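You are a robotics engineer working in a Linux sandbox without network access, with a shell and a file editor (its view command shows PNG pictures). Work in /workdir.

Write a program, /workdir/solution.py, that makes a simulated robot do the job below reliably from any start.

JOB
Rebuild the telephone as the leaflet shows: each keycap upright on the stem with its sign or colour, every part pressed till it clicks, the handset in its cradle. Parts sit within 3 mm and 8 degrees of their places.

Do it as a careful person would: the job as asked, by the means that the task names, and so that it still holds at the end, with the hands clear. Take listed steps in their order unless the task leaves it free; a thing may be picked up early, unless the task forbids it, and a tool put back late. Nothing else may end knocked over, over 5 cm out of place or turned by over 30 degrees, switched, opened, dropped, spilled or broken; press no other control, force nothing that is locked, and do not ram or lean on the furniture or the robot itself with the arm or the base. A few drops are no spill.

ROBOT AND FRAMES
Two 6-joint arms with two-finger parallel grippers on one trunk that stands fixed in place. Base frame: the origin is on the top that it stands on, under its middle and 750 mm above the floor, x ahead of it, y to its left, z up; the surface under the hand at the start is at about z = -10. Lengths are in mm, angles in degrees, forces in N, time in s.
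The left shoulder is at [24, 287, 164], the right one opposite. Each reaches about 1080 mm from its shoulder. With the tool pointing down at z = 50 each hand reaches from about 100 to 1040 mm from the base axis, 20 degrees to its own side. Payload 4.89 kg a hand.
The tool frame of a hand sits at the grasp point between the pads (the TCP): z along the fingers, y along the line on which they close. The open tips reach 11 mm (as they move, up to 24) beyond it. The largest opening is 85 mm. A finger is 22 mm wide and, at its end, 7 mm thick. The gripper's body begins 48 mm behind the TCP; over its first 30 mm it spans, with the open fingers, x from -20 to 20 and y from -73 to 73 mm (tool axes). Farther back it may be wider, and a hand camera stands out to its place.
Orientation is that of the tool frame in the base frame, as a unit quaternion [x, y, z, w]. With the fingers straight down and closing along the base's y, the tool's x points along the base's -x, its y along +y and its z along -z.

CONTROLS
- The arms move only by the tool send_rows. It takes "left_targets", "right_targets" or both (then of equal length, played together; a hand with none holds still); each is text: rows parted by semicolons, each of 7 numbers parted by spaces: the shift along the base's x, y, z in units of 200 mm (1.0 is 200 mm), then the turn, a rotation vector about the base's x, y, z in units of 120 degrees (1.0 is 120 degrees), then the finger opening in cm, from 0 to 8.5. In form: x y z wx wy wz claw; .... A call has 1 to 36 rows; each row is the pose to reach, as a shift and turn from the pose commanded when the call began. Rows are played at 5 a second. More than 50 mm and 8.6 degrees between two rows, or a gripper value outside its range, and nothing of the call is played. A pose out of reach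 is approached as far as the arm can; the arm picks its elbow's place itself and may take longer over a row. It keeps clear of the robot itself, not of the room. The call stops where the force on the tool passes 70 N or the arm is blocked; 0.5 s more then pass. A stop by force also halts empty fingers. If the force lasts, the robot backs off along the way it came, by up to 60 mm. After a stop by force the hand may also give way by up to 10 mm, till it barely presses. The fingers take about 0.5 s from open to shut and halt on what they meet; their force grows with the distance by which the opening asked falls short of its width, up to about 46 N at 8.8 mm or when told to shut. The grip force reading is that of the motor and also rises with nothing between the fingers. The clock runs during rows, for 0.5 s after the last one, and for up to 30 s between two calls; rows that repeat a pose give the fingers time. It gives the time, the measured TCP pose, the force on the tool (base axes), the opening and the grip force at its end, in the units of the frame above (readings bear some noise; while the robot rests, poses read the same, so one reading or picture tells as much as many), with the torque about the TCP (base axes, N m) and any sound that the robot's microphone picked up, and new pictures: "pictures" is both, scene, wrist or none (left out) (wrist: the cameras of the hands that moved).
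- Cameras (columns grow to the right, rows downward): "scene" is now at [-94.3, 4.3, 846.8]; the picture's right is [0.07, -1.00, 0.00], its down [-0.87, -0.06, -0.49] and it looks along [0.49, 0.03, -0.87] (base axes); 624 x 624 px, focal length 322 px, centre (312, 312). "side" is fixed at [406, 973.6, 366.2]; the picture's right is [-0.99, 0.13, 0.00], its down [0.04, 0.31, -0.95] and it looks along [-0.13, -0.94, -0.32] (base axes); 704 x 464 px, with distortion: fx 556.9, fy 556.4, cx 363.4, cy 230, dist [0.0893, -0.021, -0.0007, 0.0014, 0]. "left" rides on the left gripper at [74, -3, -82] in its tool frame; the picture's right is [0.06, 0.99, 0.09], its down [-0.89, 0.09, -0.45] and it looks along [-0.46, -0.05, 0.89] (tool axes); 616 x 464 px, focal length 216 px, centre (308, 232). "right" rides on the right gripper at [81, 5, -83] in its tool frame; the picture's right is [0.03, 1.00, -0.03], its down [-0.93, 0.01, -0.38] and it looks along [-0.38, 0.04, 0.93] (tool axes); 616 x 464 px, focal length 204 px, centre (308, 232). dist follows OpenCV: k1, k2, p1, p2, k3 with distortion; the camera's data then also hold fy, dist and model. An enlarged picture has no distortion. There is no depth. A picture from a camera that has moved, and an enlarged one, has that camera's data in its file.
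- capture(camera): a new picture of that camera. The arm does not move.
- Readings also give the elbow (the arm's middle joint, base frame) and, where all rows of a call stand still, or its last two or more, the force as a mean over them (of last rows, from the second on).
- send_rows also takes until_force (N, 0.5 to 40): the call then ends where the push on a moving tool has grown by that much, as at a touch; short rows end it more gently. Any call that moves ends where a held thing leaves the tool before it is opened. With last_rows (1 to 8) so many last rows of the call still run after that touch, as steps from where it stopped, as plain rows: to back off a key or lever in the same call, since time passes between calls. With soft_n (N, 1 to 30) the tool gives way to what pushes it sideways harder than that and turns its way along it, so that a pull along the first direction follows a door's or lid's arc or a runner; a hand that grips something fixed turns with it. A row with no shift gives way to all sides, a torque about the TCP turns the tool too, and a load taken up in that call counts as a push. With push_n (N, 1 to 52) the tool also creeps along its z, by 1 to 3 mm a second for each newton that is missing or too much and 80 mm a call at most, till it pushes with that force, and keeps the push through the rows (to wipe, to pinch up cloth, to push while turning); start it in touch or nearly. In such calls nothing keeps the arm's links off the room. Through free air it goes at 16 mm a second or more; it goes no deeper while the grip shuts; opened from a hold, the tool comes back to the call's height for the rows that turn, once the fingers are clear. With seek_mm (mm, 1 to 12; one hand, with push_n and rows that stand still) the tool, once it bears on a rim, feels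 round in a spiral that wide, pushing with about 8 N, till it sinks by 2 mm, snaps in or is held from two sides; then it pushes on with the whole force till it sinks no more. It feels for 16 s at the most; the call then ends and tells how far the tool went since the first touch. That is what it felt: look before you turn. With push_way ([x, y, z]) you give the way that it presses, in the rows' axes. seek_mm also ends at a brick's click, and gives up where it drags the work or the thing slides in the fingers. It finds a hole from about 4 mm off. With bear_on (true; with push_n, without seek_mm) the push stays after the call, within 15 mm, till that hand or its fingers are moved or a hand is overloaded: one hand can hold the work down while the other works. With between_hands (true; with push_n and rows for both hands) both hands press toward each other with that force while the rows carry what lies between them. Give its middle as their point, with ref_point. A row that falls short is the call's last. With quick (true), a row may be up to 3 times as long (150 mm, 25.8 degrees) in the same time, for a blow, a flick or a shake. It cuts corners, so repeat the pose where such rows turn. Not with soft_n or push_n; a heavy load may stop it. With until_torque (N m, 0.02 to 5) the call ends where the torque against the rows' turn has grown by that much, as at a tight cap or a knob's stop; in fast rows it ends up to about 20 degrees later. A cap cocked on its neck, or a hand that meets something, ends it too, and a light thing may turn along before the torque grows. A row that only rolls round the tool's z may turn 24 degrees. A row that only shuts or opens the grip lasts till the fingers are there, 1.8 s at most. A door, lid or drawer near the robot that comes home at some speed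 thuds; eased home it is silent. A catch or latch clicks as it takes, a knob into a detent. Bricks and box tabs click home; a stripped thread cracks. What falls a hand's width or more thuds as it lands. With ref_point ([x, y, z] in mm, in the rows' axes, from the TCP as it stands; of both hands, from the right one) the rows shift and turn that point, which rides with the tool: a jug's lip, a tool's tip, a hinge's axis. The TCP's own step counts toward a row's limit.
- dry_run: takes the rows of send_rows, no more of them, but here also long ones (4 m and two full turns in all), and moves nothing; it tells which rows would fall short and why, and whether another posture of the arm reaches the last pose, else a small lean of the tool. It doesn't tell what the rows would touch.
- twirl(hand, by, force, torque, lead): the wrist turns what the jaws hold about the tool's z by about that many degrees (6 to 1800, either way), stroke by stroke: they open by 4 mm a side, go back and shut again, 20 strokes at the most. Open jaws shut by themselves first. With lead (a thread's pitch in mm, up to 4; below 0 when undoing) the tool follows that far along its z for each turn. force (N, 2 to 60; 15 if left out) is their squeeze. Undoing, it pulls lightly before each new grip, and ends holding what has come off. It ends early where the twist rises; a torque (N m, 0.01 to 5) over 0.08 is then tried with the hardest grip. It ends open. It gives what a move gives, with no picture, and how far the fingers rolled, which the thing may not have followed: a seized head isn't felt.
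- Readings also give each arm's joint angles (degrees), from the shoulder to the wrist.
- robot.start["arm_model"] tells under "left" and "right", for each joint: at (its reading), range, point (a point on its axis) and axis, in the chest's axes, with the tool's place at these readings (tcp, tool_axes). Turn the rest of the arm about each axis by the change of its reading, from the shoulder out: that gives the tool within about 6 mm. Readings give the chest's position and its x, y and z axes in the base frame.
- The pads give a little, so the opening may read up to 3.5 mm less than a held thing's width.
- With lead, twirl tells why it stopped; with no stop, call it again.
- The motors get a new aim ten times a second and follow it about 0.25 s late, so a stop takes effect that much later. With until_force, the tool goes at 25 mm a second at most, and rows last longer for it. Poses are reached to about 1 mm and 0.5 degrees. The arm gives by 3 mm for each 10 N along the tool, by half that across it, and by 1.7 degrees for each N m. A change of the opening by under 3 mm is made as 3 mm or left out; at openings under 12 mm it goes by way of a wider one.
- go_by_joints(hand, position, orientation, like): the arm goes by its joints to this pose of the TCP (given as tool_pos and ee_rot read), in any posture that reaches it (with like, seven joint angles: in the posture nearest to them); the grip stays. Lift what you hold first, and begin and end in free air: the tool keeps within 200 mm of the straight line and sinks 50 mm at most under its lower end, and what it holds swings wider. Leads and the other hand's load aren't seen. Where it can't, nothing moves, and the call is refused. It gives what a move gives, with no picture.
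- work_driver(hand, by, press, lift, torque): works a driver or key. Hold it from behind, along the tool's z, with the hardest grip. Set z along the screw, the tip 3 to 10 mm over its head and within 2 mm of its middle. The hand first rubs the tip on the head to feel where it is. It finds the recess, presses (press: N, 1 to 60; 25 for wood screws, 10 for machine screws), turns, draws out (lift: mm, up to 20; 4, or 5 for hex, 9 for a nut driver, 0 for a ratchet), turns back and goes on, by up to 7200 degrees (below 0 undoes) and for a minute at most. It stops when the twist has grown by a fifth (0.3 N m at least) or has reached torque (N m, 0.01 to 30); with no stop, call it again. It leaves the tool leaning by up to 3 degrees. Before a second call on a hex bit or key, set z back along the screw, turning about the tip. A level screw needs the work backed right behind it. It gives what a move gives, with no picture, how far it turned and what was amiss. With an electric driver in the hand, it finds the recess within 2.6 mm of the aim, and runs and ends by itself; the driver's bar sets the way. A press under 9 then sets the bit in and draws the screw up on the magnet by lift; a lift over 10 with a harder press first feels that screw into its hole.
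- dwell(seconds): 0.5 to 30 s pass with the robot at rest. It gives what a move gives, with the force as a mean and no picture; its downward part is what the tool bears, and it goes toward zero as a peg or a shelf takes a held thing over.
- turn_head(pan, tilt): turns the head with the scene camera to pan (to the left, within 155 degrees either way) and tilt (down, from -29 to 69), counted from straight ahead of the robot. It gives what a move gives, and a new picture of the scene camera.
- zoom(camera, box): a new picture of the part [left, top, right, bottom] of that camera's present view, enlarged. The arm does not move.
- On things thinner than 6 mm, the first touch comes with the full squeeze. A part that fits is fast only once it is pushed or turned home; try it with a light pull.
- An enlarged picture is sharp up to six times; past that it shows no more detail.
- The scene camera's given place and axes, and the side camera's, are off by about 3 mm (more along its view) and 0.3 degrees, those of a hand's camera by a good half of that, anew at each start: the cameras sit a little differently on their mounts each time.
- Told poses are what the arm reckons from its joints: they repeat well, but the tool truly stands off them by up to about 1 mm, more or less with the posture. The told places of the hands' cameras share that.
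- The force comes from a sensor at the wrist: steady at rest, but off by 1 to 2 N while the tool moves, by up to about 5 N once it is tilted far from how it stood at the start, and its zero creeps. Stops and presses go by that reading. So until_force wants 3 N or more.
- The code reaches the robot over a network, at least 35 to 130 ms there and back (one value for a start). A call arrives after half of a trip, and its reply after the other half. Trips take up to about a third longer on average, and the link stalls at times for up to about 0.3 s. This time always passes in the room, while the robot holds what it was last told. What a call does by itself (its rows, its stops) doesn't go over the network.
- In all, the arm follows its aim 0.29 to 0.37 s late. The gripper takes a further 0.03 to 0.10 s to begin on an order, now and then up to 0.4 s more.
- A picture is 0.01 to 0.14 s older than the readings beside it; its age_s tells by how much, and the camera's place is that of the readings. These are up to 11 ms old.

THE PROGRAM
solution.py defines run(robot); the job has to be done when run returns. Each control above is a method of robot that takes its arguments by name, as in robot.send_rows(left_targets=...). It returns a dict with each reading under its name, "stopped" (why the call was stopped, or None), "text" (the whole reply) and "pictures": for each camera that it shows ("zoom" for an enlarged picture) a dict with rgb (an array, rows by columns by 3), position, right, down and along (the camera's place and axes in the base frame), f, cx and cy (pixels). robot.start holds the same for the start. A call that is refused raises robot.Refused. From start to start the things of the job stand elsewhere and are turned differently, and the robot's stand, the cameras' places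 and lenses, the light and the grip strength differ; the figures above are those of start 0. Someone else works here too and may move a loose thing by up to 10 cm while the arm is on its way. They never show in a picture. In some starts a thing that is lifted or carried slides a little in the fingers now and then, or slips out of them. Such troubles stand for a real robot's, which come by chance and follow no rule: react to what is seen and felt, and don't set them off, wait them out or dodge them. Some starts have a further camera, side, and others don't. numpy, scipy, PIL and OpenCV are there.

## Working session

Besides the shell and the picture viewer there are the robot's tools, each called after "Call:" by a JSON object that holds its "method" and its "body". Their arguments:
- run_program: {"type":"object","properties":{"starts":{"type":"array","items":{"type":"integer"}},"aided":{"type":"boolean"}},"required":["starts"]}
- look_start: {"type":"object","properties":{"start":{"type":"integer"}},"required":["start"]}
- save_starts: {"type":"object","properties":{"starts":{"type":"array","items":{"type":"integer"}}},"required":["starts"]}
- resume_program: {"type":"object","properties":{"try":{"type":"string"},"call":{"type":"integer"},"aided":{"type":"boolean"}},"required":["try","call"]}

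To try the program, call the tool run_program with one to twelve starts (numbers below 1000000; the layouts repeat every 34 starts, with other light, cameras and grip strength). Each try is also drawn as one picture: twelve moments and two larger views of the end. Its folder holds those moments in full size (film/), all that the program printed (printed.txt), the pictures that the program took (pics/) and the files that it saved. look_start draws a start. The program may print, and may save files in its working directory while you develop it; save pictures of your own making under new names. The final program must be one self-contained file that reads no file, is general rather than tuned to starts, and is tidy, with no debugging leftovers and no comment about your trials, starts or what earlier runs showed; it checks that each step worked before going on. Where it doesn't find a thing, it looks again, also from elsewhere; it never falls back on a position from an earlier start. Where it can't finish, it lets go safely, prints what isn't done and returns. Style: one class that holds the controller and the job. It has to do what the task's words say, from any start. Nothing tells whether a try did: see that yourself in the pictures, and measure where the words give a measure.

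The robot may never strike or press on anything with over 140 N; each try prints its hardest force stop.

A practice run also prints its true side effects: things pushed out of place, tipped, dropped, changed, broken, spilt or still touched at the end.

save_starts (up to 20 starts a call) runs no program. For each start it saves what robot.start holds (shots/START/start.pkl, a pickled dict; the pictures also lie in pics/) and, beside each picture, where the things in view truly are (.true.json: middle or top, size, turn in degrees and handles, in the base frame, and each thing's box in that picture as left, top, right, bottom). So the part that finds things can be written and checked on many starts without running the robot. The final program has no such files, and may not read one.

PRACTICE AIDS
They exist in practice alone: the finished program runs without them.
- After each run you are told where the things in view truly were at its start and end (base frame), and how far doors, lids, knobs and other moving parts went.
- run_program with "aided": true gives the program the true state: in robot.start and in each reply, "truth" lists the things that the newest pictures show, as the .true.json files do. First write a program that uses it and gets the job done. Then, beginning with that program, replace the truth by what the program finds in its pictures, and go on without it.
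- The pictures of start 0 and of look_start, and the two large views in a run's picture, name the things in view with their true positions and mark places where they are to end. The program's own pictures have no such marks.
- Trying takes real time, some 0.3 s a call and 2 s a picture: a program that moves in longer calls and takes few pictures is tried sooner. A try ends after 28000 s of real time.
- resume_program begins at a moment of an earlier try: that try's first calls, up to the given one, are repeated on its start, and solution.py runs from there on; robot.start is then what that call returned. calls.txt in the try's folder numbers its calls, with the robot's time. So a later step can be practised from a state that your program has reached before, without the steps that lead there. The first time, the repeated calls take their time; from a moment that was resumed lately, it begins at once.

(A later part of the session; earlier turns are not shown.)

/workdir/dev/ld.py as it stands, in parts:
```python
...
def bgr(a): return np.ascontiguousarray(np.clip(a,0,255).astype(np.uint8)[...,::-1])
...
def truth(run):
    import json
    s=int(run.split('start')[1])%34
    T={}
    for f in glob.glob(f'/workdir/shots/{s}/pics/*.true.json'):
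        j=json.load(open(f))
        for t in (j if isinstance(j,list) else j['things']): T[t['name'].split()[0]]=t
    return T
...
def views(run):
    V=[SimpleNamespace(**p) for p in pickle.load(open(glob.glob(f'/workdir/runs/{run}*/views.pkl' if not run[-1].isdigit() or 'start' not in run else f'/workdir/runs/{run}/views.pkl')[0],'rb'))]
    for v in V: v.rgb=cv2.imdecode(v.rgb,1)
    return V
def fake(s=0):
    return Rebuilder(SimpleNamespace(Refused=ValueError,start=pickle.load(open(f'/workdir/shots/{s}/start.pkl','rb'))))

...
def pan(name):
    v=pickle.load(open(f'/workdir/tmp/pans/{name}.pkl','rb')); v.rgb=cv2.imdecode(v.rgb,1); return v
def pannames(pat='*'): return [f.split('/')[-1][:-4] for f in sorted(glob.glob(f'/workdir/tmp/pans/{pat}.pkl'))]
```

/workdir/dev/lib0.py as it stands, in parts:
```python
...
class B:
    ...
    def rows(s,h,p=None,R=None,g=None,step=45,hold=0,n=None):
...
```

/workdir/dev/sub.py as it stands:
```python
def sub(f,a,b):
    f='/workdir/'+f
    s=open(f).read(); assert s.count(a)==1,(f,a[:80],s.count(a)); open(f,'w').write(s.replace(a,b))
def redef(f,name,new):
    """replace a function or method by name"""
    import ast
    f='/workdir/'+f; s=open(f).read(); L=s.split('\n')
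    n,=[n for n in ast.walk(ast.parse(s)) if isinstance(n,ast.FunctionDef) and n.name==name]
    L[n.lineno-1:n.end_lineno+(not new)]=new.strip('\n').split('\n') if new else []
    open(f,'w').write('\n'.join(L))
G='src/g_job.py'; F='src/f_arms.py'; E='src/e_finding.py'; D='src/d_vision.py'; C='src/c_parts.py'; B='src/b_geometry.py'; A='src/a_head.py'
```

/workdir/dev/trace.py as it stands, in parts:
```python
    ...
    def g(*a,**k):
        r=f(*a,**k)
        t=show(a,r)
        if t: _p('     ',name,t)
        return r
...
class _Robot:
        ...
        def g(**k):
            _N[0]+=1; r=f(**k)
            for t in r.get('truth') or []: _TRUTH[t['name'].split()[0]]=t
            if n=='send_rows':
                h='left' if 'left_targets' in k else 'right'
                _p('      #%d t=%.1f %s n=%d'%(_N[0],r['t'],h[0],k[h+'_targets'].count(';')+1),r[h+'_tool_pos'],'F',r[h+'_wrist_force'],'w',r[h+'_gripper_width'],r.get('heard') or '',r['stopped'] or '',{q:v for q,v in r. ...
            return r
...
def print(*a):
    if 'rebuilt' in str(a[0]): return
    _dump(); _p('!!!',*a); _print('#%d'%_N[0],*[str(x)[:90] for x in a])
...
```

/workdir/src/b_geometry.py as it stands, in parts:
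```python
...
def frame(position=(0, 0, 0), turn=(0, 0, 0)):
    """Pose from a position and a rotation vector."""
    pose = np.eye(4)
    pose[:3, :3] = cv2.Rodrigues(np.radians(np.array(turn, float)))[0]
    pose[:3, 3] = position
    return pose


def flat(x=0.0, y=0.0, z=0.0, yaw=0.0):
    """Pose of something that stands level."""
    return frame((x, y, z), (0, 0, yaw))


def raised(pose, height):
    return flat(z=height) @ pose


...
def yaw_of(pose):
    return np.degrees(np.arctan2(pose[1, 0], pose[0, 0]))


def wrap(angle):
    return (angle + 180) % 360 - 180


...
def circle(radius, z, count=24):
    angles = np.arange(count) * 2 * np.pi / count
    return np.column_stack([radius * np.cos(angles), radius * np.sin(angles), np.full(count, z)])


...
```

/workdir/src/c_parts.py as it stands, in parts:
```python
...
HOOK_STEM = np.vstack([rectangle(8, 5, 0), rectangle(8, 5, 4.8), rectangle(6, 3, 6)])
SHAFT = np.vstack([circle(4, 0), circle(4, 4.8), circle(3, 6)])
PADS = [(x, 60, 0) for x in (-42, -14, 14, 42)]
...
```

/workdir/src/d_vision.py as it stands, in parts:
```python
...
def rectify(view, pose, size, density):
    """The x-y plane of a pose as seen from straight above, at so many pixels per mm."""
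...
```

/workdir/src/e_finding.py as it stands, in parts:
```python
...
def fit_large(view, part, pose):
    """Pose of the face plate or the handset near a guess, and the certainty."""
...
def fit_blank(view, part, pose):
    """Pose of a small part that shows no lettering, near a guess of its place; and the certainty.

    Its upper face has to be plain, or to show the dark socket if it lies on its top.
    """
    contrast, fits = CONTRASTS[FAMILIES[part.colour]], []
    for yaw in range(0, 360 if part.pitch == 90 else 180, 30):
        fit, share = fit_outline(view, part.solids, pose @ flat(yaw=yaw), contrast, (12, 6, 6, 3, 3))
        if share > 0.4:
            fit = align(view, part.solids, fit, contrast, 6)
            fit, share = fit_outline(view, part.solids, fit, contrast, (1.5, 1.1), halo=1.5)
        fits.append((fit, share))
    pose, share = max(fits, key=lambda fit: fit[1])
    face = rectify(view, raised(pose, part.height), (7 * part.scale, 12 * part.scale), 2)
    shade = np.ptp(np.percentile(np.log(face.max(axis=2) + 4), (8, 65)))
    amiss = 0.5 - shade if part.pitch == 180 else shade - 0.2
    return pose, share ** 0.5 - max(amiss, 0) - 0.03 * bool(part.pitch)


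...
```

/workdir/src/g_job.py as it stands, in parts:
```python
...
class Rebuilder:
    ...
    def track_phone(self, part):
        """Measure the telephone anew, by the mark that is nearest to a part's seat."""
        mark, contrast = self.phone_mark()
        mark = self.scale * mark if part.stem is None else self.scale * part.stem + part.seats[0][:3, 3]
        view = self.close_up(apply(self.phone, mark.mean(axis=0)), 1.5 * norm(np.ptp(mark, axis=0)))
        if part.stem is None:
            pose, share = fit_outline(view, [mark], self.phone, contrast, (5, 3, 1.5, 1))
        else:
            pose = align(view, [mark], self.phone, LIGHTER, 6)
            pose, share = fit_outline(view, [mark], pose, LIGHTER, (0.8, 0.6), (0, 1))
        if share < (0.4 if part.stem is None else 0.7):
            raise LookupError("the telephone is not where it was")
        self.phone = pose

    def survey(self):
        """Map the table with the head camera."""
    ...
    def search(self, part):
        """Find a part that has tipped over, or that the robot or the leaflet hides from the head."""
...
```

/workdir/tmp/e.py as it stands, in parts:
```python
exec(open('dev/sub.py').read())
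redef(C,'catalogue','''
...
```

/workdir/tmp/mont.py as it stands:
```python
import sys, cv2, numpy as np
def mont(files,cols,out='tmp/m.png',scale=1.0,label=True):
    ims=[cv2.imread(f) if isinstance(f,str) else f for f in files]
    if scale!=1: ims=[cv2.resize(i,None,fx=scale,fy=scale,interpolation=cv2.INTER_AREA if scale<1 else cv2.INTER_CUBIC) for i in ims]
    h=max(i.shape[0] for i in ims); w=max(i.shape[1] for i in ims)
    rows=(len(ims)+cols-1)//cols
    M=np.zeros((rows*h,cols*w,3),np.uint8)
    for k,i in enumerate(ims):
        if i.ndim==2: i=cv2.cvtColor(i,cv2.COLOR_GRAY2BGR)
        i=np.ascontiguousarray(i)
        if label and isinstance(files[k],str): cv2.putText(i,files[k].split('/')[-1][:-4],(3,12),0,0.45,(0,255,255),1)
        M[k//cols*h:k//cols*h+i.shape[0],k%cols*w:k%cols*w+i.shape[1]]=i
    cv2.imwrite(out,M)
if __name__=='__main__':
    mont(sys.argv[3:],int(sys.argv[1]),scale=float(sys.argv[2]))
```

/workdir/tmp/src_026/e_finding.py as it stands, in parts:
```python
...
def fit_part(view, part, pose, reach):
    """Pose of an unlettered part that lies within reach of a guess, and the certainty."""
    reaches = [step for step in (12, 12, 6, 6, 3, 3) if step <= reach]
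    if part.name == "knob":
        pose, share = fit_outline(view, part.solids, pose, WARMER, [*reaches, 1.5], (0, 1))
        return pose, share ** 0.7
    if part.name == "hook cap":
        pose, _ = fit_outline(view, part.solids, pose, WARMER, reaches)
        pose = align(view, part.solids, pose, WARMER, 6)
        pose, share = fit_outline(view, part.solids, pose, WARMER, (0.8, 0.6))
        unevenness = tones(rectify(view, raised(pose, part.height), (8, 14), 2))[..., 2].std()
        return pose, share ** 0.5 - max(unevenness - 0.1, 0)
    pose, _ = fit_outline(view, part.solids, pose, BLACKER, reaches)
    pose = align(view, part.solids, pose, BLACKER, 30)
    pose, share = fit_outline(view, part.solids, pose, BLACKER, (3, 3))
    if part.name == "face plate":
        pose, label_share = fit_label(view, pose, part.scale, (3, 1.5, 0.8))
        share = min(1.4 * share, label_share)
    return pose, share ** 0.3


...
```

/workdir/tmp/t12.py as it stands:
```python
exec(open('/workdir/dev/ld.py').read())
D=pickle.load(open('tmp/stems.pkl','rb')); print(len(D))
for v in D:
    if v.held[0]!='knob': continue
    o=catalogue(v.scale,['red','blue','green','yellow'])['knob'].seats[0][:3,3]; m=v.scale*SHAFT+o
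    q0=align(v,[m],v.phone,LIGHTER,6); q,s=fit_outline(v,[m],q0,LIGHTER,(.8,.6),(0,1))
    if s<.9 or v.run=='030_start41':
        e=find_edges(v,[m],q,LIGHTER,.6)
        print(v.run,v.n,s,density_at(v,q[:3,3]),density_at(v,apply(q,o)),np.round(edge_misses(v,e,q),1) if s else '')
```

```bash
cd /workdir && rm tmp/stems.pkl; python tmp/t11.py; python tmp/t12.py
```

```text
knob [4.  4.8 3.  6.  0. ] [0.69 0.74 0.75 0.83 0.9  0.93 0.96 0.96 0.97 0.97] [0. 0. 0.]
knob [4.1 5.  3.  6.  0. ] [0.93 0.96 0.96 0.97 0.97 1.   1.   1.   1.   1.  ] [0.1  0.1  0.19]
knob [4.1 5.  3.  6.  0. ] [0.93 0.96 0.96 0.97 0.97 1.   1.   1.   1.   1.  ] [0.1  0.1  0.19]
hook cap [8.  4.8 2.  6.  5. ] [0.9  0.94 0.94 0.94 0.95 0.97 0.98 0.98 1.   1.  ] [0. 0. 0.]
hook cap [8.2 4.5 2.3 6.  5.2] [0.92 0.94 0.95 0.97 0.97 1.   1.   1.   1.   1.  ] [0.1  0.11 0.11]
hook cap [8.2 4.5 2.3 6.  5.2] [0.94 0.95 0.95 0.97 0.97 1.   1.   1.   1.   1.  ] [0.1  0.11 0.11]
68
022_start17 313 0.75 6.909688209313196 7.604778003874187 [-1.2 -1.4 -1.8 -1.9 -2.1 -2.  -1.9 -1.8 -1.7 -1.6 -1.3 -1.  -0.6 -0.4 -0.7 -0.6 -0.2 -0.3 -0.3 -0.3 -0.3 -0.4 -0.3 -0.6 -0.7 -0.8 -0.2 -0.9]
026_start36 349 0.8333333333333334 5.597830705011481 7.865210209108518 [-0.9 -1.3 -1.5 -1.5 -1.5 -1.6 -1.5 -1.6 -1.5 -1.4 -0.9 -0.6 -0.8 -0.8 -1.1 -0.6 -0.4 -0.2  0.  -0.2 -0.2 -0.5 -0.7 -0.6 -0.5 -0.3 -0.6 -0.6 -0.2 -0.3]
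026_start38 341 0.7419354838709677 6.553142663680641 8.13055636086685 [-1.  -0.7 -0.4 -0.3 -0.2 -0.3 -0.2 -0.2 -0.4 -0.6 -1.  -1.3 -0.9 -0.4 -0.5 -0.8 -1.2 -1.8 -2.3 -2.5 -2.6 -2.5 -2.2 -2.  -1.8 -1.5 -1.1 -1.1 -1.2 -1.4]
030_start41 339 0.6896551724137931 6.6843429311090725 7.119245006868556 [-0.6 -1.2 -1.3 -1.7 -1.8 -2.2 -2.2 -2.3 -2.  -1.7 -1.8 -1.7 -1.4 -1.  -0.7 -0.3 -0.1 -0.7 -0.3 -0.5 -0.4 -0.5 -0.2  0.1 -0.3 -0.5 -0.5 -0.6 -0.8]
030_start41 372 1.0 9.687978882806023 7.0947006896420435 [-0.5 -0.7 -1.  -1.4 -1.5 -1.6 -1.7 -1.6 -1.5 -1.6 -1.7 -1.7 -1.5 -1.5 -1.1 -1.  -0.6 -0.6 -0.9 -0.9 -0.7 -0.8 -0.6 -0.6 -0.7 -0.8 -0.8 -0.8 -0.6 -0.8]
```

```bash
cd /workdir && python - <<'EOF'
exec(open('dev/sub.py').read())
sub(C,"circle(4, 4.8)","circle(4, 5)")
sub(G,"LIGHTER, (0.8, 0.6), (0, 1))","LIGHTER, (0.8, 0.6), (0, 1), halo=1.5)")
sub(E,'''    face = rectify(view, raised(pose, part.height), (7''','''    if part.name == "knob":
        pose = flat(*pose[:3, 3])
    face = rectify(view, raised(pose, part.height), (7''')
EOF
grep -B7 '!!!' runs/030_start37/log.txt | cut -c1-150; cat dev/errs.py; python - <<'EOF'
exec(open('/workdir/dev/ld.py').read())
ims=[]
for r in ('030_start37','030_start42'):
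    V=views(r); ims+=[bgr(v.rgb*1.8) for v in (V[-1],V[2])]
mont(ims,2,scale=1.2)
EOF
```

```text
      #219 t=299.6 l n=3 [310.8, 203.0, 89.3] F [-0.1, 1.2, -0.2] w 17.3   
  < pick held (0.1 -0.0 28.4|90.0)
  > insert
      #220 t=304.2 l n=20 [242.5, -16.0, 89.1] F [0.2, 1.0, 0.0] w 17.3   
  > seen_grip
      pic 56 #221
  < seen_grip (0.9 -0.0 28.4|90.5) d0.8
!!! 0: it has slid in the fingers
--
      #260 t=356.1 l n=5 [112.9, -93.6, 40.2] F [0.0, 1.3, 0.8] w 25.9   
      #261 t=357.7 l n=5 [113.0, -93.9, 24.7] F [-0.2, 1.0, 0.8] w 25.9   
      #262 t=359.0 l n=2 [113.0, -93.9, 24.8] F [-0.2, 0.5, 1.4] w 17.3   
  > seen_grip
      pic 66 #263
  < seen_grip (-0.2 0.0 28.2|90.0) d0.0
      #264 t=360.4 l n=3 [112.8, -93.6, 88.9] F [-0.7, 0.5, 0.2] w 0.0  stopped in row 3 (left hand): the held thing left the tool; the commanded pose
!!! 7: it has slipped out of the fingers
import re,sys,glob,numpy as np
np.set_printoptions(suppress=True,precision=1,linewidth=200)
for f in sorted(sum([glob.glob(f'/workdir/runs/{a}*/log.txt') for a in sys.argv[1:]],[])):
    out=[]
    for blk in open(f).read().split('> mount ')[1:]:
        name=blk.split('\n')[0]
        ap=re.findall(r'< approach (\w)\w+ w \S+ lean (\S+)',blk)
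        if '> track_phone' not in blk: continue
        t=blk.split('> track_phone')[1]
        if '> press 30' not in t: continue
        a,b=t.split('> press 30')[:2]
        sh=re.search(r'fit_outline .* (\S+)\n',a).group(1)
        P=lambda s:[(eval(m[0]),eval(m[1])) for m in re.findall(r'n=\d+ (\[.*?\]) F (\[.*?\])',s)]
        p0=P(a)[-1]; p1=P(b)[0]
        out.append('%s:%s%s/%.1f/%.0f/%s'%(name[:4],ap[-1][0],ap[-1][1].replace('-0','0'),np.hypot(*(np.subtract(p1[0],p0[0])[:2])),p0[0][2]-p1[0][2],sh[1:] if sh[0]=='0' else '1'))
    print(f.split('/')[3],' '.join(out))
```

View /workdir/runs/030_start42/film.png

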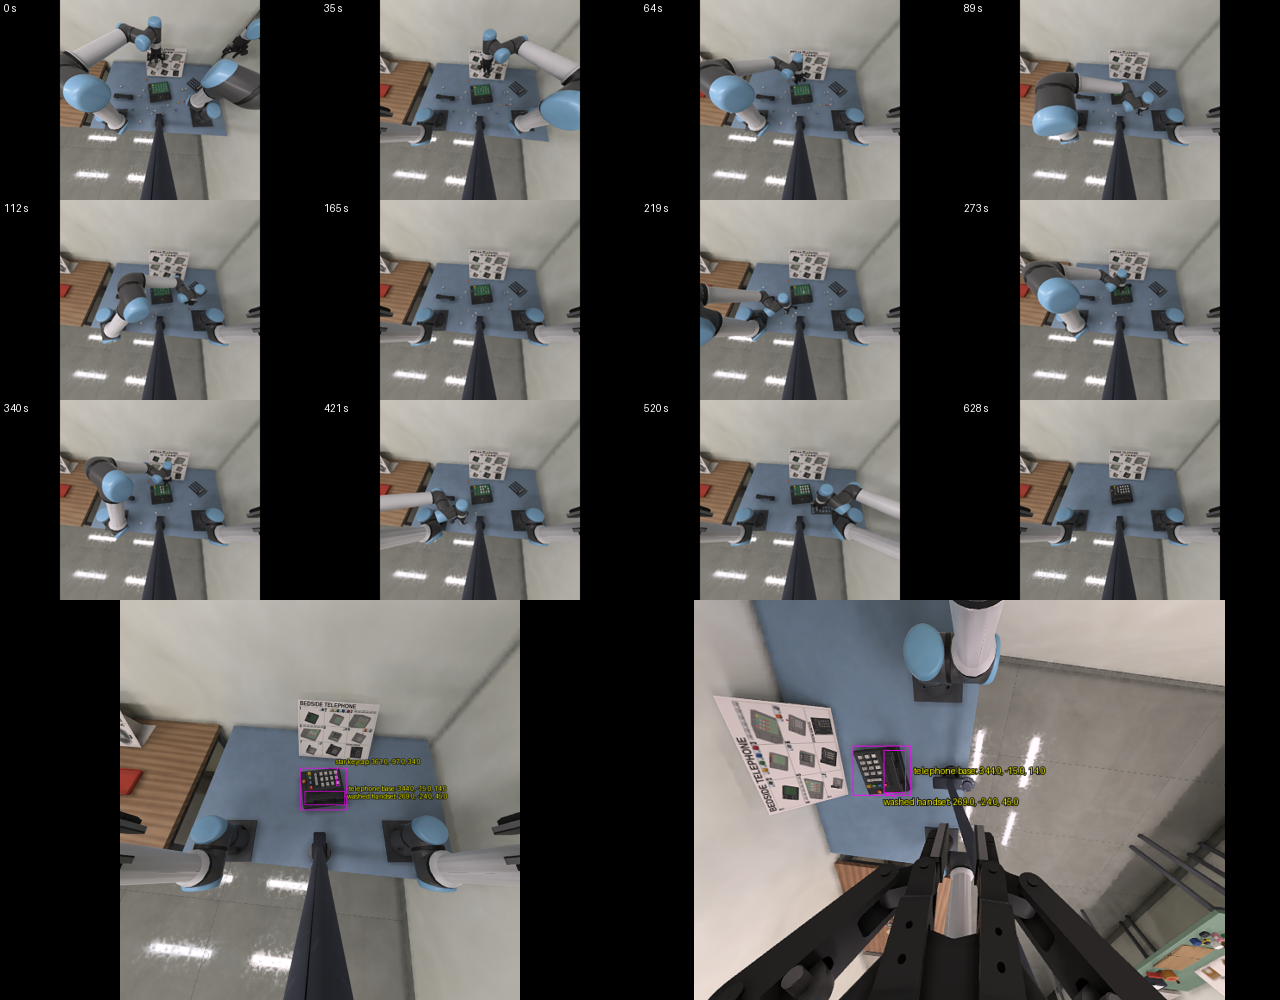

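```bash
cd /workdir && cat > tmp/l1.py <<'EOF'
exec(open('/workdir/dev/ld.py').read())
L=[];P=[];H=[];seen=set();names=[]
for n in pannames('*_0'):
    v=pan(n); b=fake(0); b.park=lambda:0; b.panorama=lambda *a:v; b.find_parts=lambda *a:{}
    b.survey(); e,w=b.leaflet; k=w/420
    im=rectify(v,e@frame(turn=(0,-62,0))@flat(155*k,0,0,-90),(440*k,340*k),2/k); g=np.float32(im.mean(2))
    if L:
        W=np.eye(3,dtype=np.float32)
        for blur in (41,15,3): cc,W=cv2.findTransformECC(np.float32(L[0].mean(2)),g,W,cv2.MOTION_HOMOGRAPHY,(3,60,1e-5),None,blur)
        im=cv2.warpPerspective(im,W,g.shape[::-1],flags=cv2.INTER_LINEAR|cv2.WARP_INVERSE_MAP)
    L.append(im/np.percentile(im[100:-100,100:-100],75,axis=(0,1))*220); names.append(n)
L=np.array(L); M=np.median(L,0)
d=[cv2.GaussianBlur(abs(x-M).max(2),(0,0),3)[70:-50,50:-50].max() for x in L]; o=np.argsort(d); print(len(L),np.sort(d).round()[::4],[names[i] for i in o[-3:]])
mont([bgr(M),bgr(L.std(0)*4),bgr(L[o[-1]]),bgr(L[o[-2]])],2,scale=1)
EOF
python tmp/l1.py
```

```text
57 [ 17.  21.  22.  23.  28.  31.  33.  41.  79.  96. 111. 168. 228. 229. 229.] ['027_start0_0', '027_start2_0', '030_start44_0']
```

View /workdir/tmp/m.png

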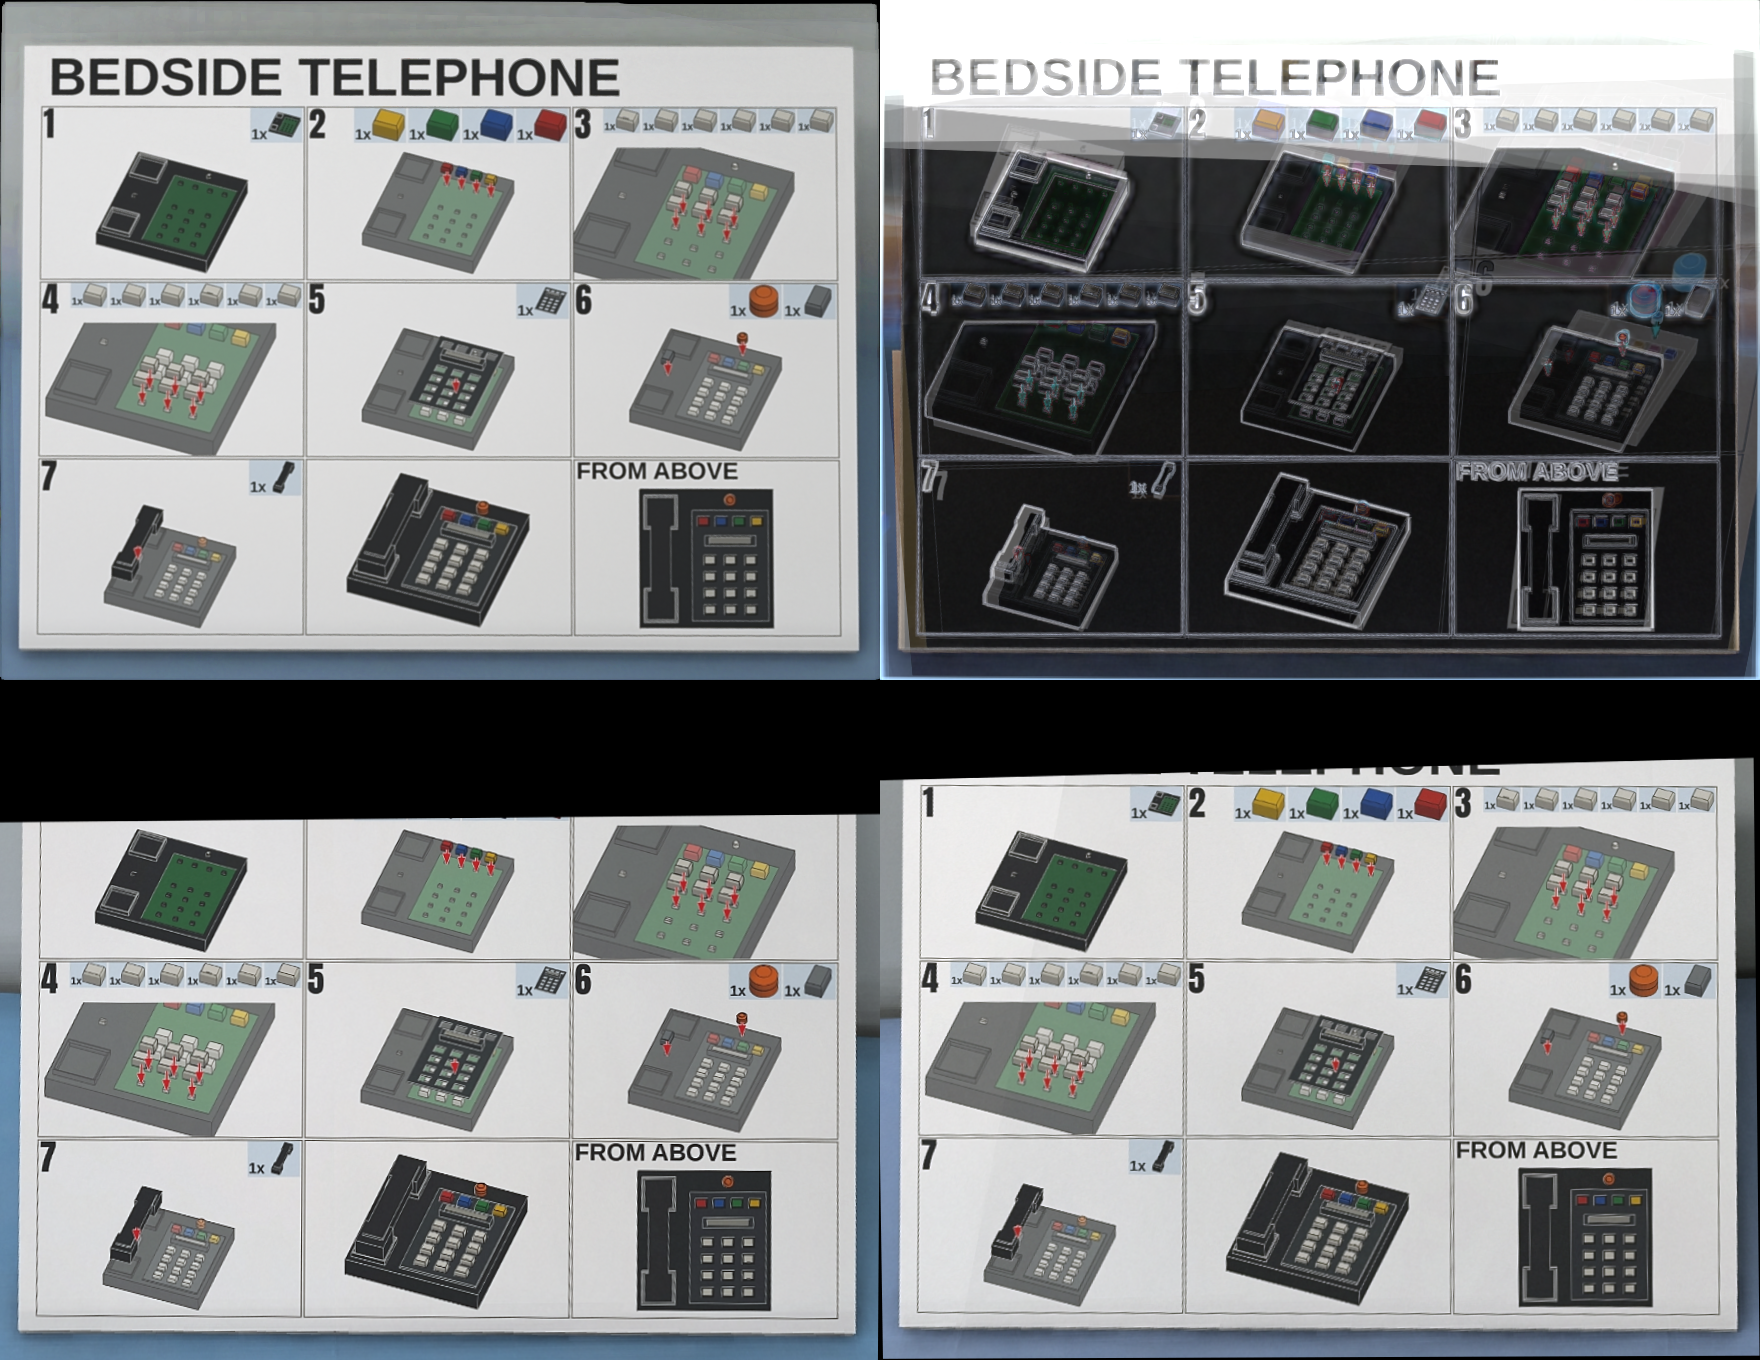

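```bash
cd /workdir && cat > tmp/l2.py <<'EOF'
exec(open('/workdir/dev/ld.py').read())
P=[];H=[]
for n in pannames('*_0'):
    v=pan(n); b=fake(0); b.park=lambda:0; b.panorama=lambda *a:v; b.find_parts=lambda *a:{}
    b.survey(); k=b.scale
    im=rectify(v,b.phone@flat(-37*k,0),(220*k,230*k),2.6/k); P.append(im/im.mean()*80)
    T=truth(n[:-2]); t=T.get('washed')
    if t:
        q,c=fit_large(v,b.parts['handset'],flat(*t['centre'][:2],b.level,t['yaw']))
        if c>.9 and abs(wrap(yaw_of(q)-t['yaw']))<10: im=rectify(v,raised(q,30*k),(70*k,230*k),2.6/k); H.append(im/im[200:400,70:110].mean()*90)
P=np.array(P); H=np.array(H); m=H.mean(0); print(len(P),len(H))
cv2.imwrite('tmp/m.png',np.hstack([bgr(np.median(P,0)),bgr(P.std(0)*4),bgr(m),bgr(128+5*(m-m[::-1,::-1]))]))
EOF
python tmp/l2.py
```

```text
57 57
```

View /workdir/tmp/m.png

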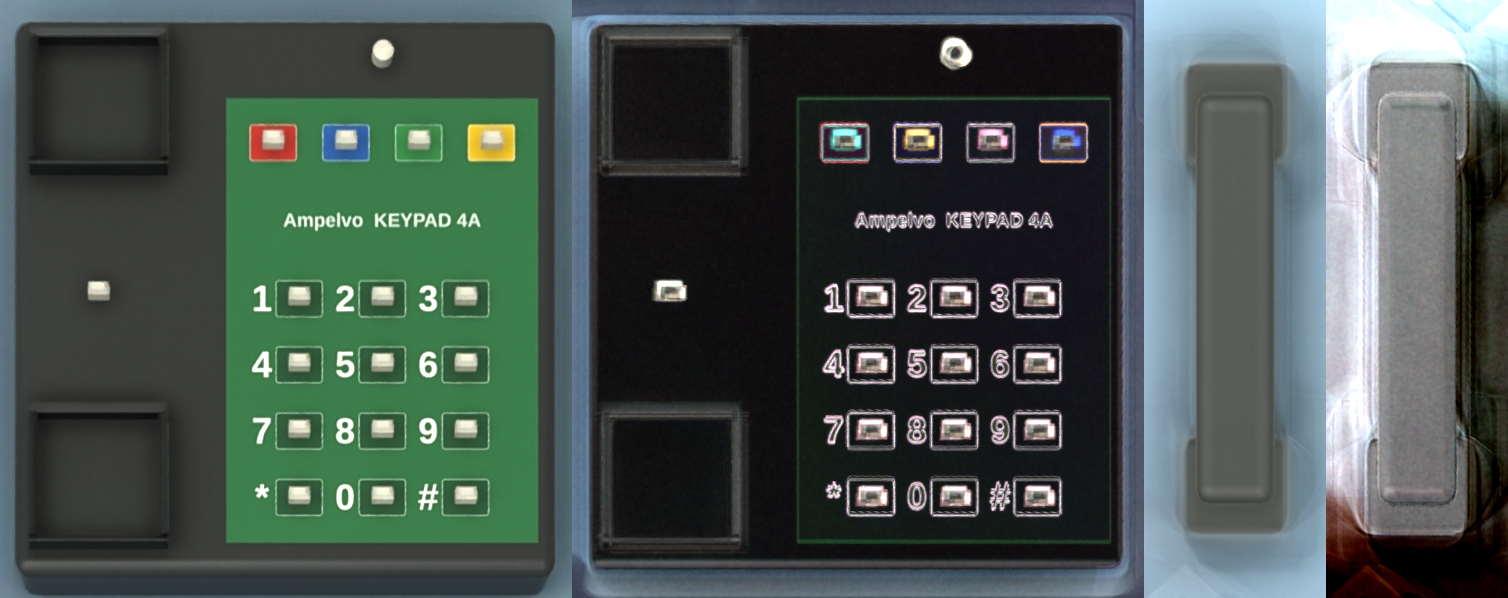

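```bash
cd /workdir && cat > tmp/h2.py <<'EOF'
import re,glob,numpy as np,collections
np.set_printoptions(suppress=True,precision=1,linewidth=200)
R=collections.defaultdict(list)
for f in sorted(glob.glob('runs/02[1268]_*/log.txt')+glob.glob('runs/03*/log.txt')):
    for blk in open(f).read().split('> mount ')[1:]:
        name=blk.split('\n')[0]
        if '> track_phone' not in blk: continue
        a,t=blk.split('> track_phone')[:2]; lean=np.radians(float(re.findall(r'lean (\S+)',a)[-1])); x,y,z=map(float,re.findall(r'pick held \((\S+) (\S+) (\S+)\|',a)[-1])
        m=re.search(r'fit_outline \(\S+ \S+ (\S+)\|',t); goal=float(m[1])-x*np.sin(lean)+z*np.cos(lean)
        t=re.split('> press_from_above|!!!|> approach',t)[0]; rows=re.findall(r'n=(\d+) (\[.*?\]) F (\[.*?\]) w (\S+)',t)
        if not rows: continue
        held=[r for r in rows if float(r[3])<float(rows[0][3])+1.5]
        kind=name if name in('face plate','knob','hook cap','handset') else 'key'
        R[kind,'snap' in t].append(eval(held[-1][1])[2]-goal)
for k in sorted(R): print(k,len(R[k]),np.sort(R[k]) if len(R[k])<22 else np.percentile(R[k],[0,5,50,95,100]))
EOF
python tmp/h2.py; cat runs/02[1268]_*/log.txt runs/03*/log.txt | grep '!!!' | sed 's/.*: //' | sort | uniq -c | sort -rn
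```

```text
('face plate', False) 25 [0.7 0.9 1.3 1.6 1.6]
('face plate', True) 9 [-0.4 -0.1  0.   0.   0.   0.   0.2  0.3  0.3]
('handset', False) 36 [-0.3 -0.2  1.1 13.8 49. ]
('hook cap', False) 2 [5.8 6.1]
('hook cap', True) 34 [-0.3 -0.2  0.1  0.4  0.5]
('key', False) 11 [1.  1.2 1.3 1.4 1.4 1.4 1.5 1.5 1.5 2.4 3.4]
('key', True) 537 [-0.6 -0.3  0.1  0.5  1. ]
('knob', False) 3 [1.2 1.3 1.5]
('knob', True) 28 [-0.3 -0.2  0.2  0.7  0.9]
     12 it is nowhere to be seen
     10 it has slid in the fingers
      9 it does not slip onto its seat
      6 the fingers did not close on it squarely
      5 it has slipped out of the fingers
      4 the telephone is not in sight
      4 it is not where it was
      3 the telephone is not where it was
      3 knob, handset.
      3 !!! tipping done
      2 it has rolled away
      1 the fingers came down on something
      1 it cannot be made out
      1 handset.
      1 HELP, 1, 2, 3, 4, 5, 6, 7, 8, 9, *, 0, #, face plate, knob, hook cap, handset.
      1 !!! ('hook cap', 90, 1) no hand can get at it
      1 !!! ('7', 90, 1) the arm fell short
```

```bash
cd /workdir && grep -n -B12 -A3 '70 N\|force on the tool passed\|overload' runs/022_start7/log.txt | cut -c1-210 | head -40; grep "< survey" runs/022_start7/log.txt | cut -c1-60
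```

```text
481-  < seen_grip (-0.4 0.5 28.7|-90.5) d0.6
482-      #276 t=395.3 r n=3 [131.6, 229.3, 86.1] F [-0.4, -0.2, -0.4] w 19.2   
483-  < pick held (-0.4 0.5 28.7|-90.5)
484-  > insert
485-      #277 t=400.2 r n=20 [226.1, -54.3, 86.5] F [0.2, 0.5, 0.0] w 19.2   
486-  > seen_grip
487-      pic 68 #278
488-  < seen_grip (0.2 -0.1 28.7|-90.0) d0.8
489-!!! 0: it has slid in the fingers
490-  > set_down
491-      #279 t=402.3 r n=5 [139.3, -120.5, 86.6] F [0.4, 0.7, 0.7] w 19.2   
492-      #280 t=404.1 r n=5 [139.4, -120.3, 36.5] F [0.1, -0.2, 1.2] w 19.2   
493:      #281 t=407.0 r n=5 [139.4, -120.4, 22.6] F [-0.6, -0.1, 0.6] w 19.2  stopped in row 5 (right hand): the force on the tool passed its limit at 70 N (the readings are from after the stop); the commanded
494-      #282 t=409.5 r n=2 [139.5, -120.7, 23.5] F [0.4, 0.4, 0.5] w 23.3   
495-      #283 t=411.0 r n=3 [139.6, -120.7, 88.0] F [0.6, -0.5, 0.2] w 23.3   
496-  > mount 0
  < survey phone (311.5 -56.3 27.0|-89.9) s 1.075 missing []
  < survey phone (308.6 -54.1 28.3|-90.0) s 1.073 missing []
```

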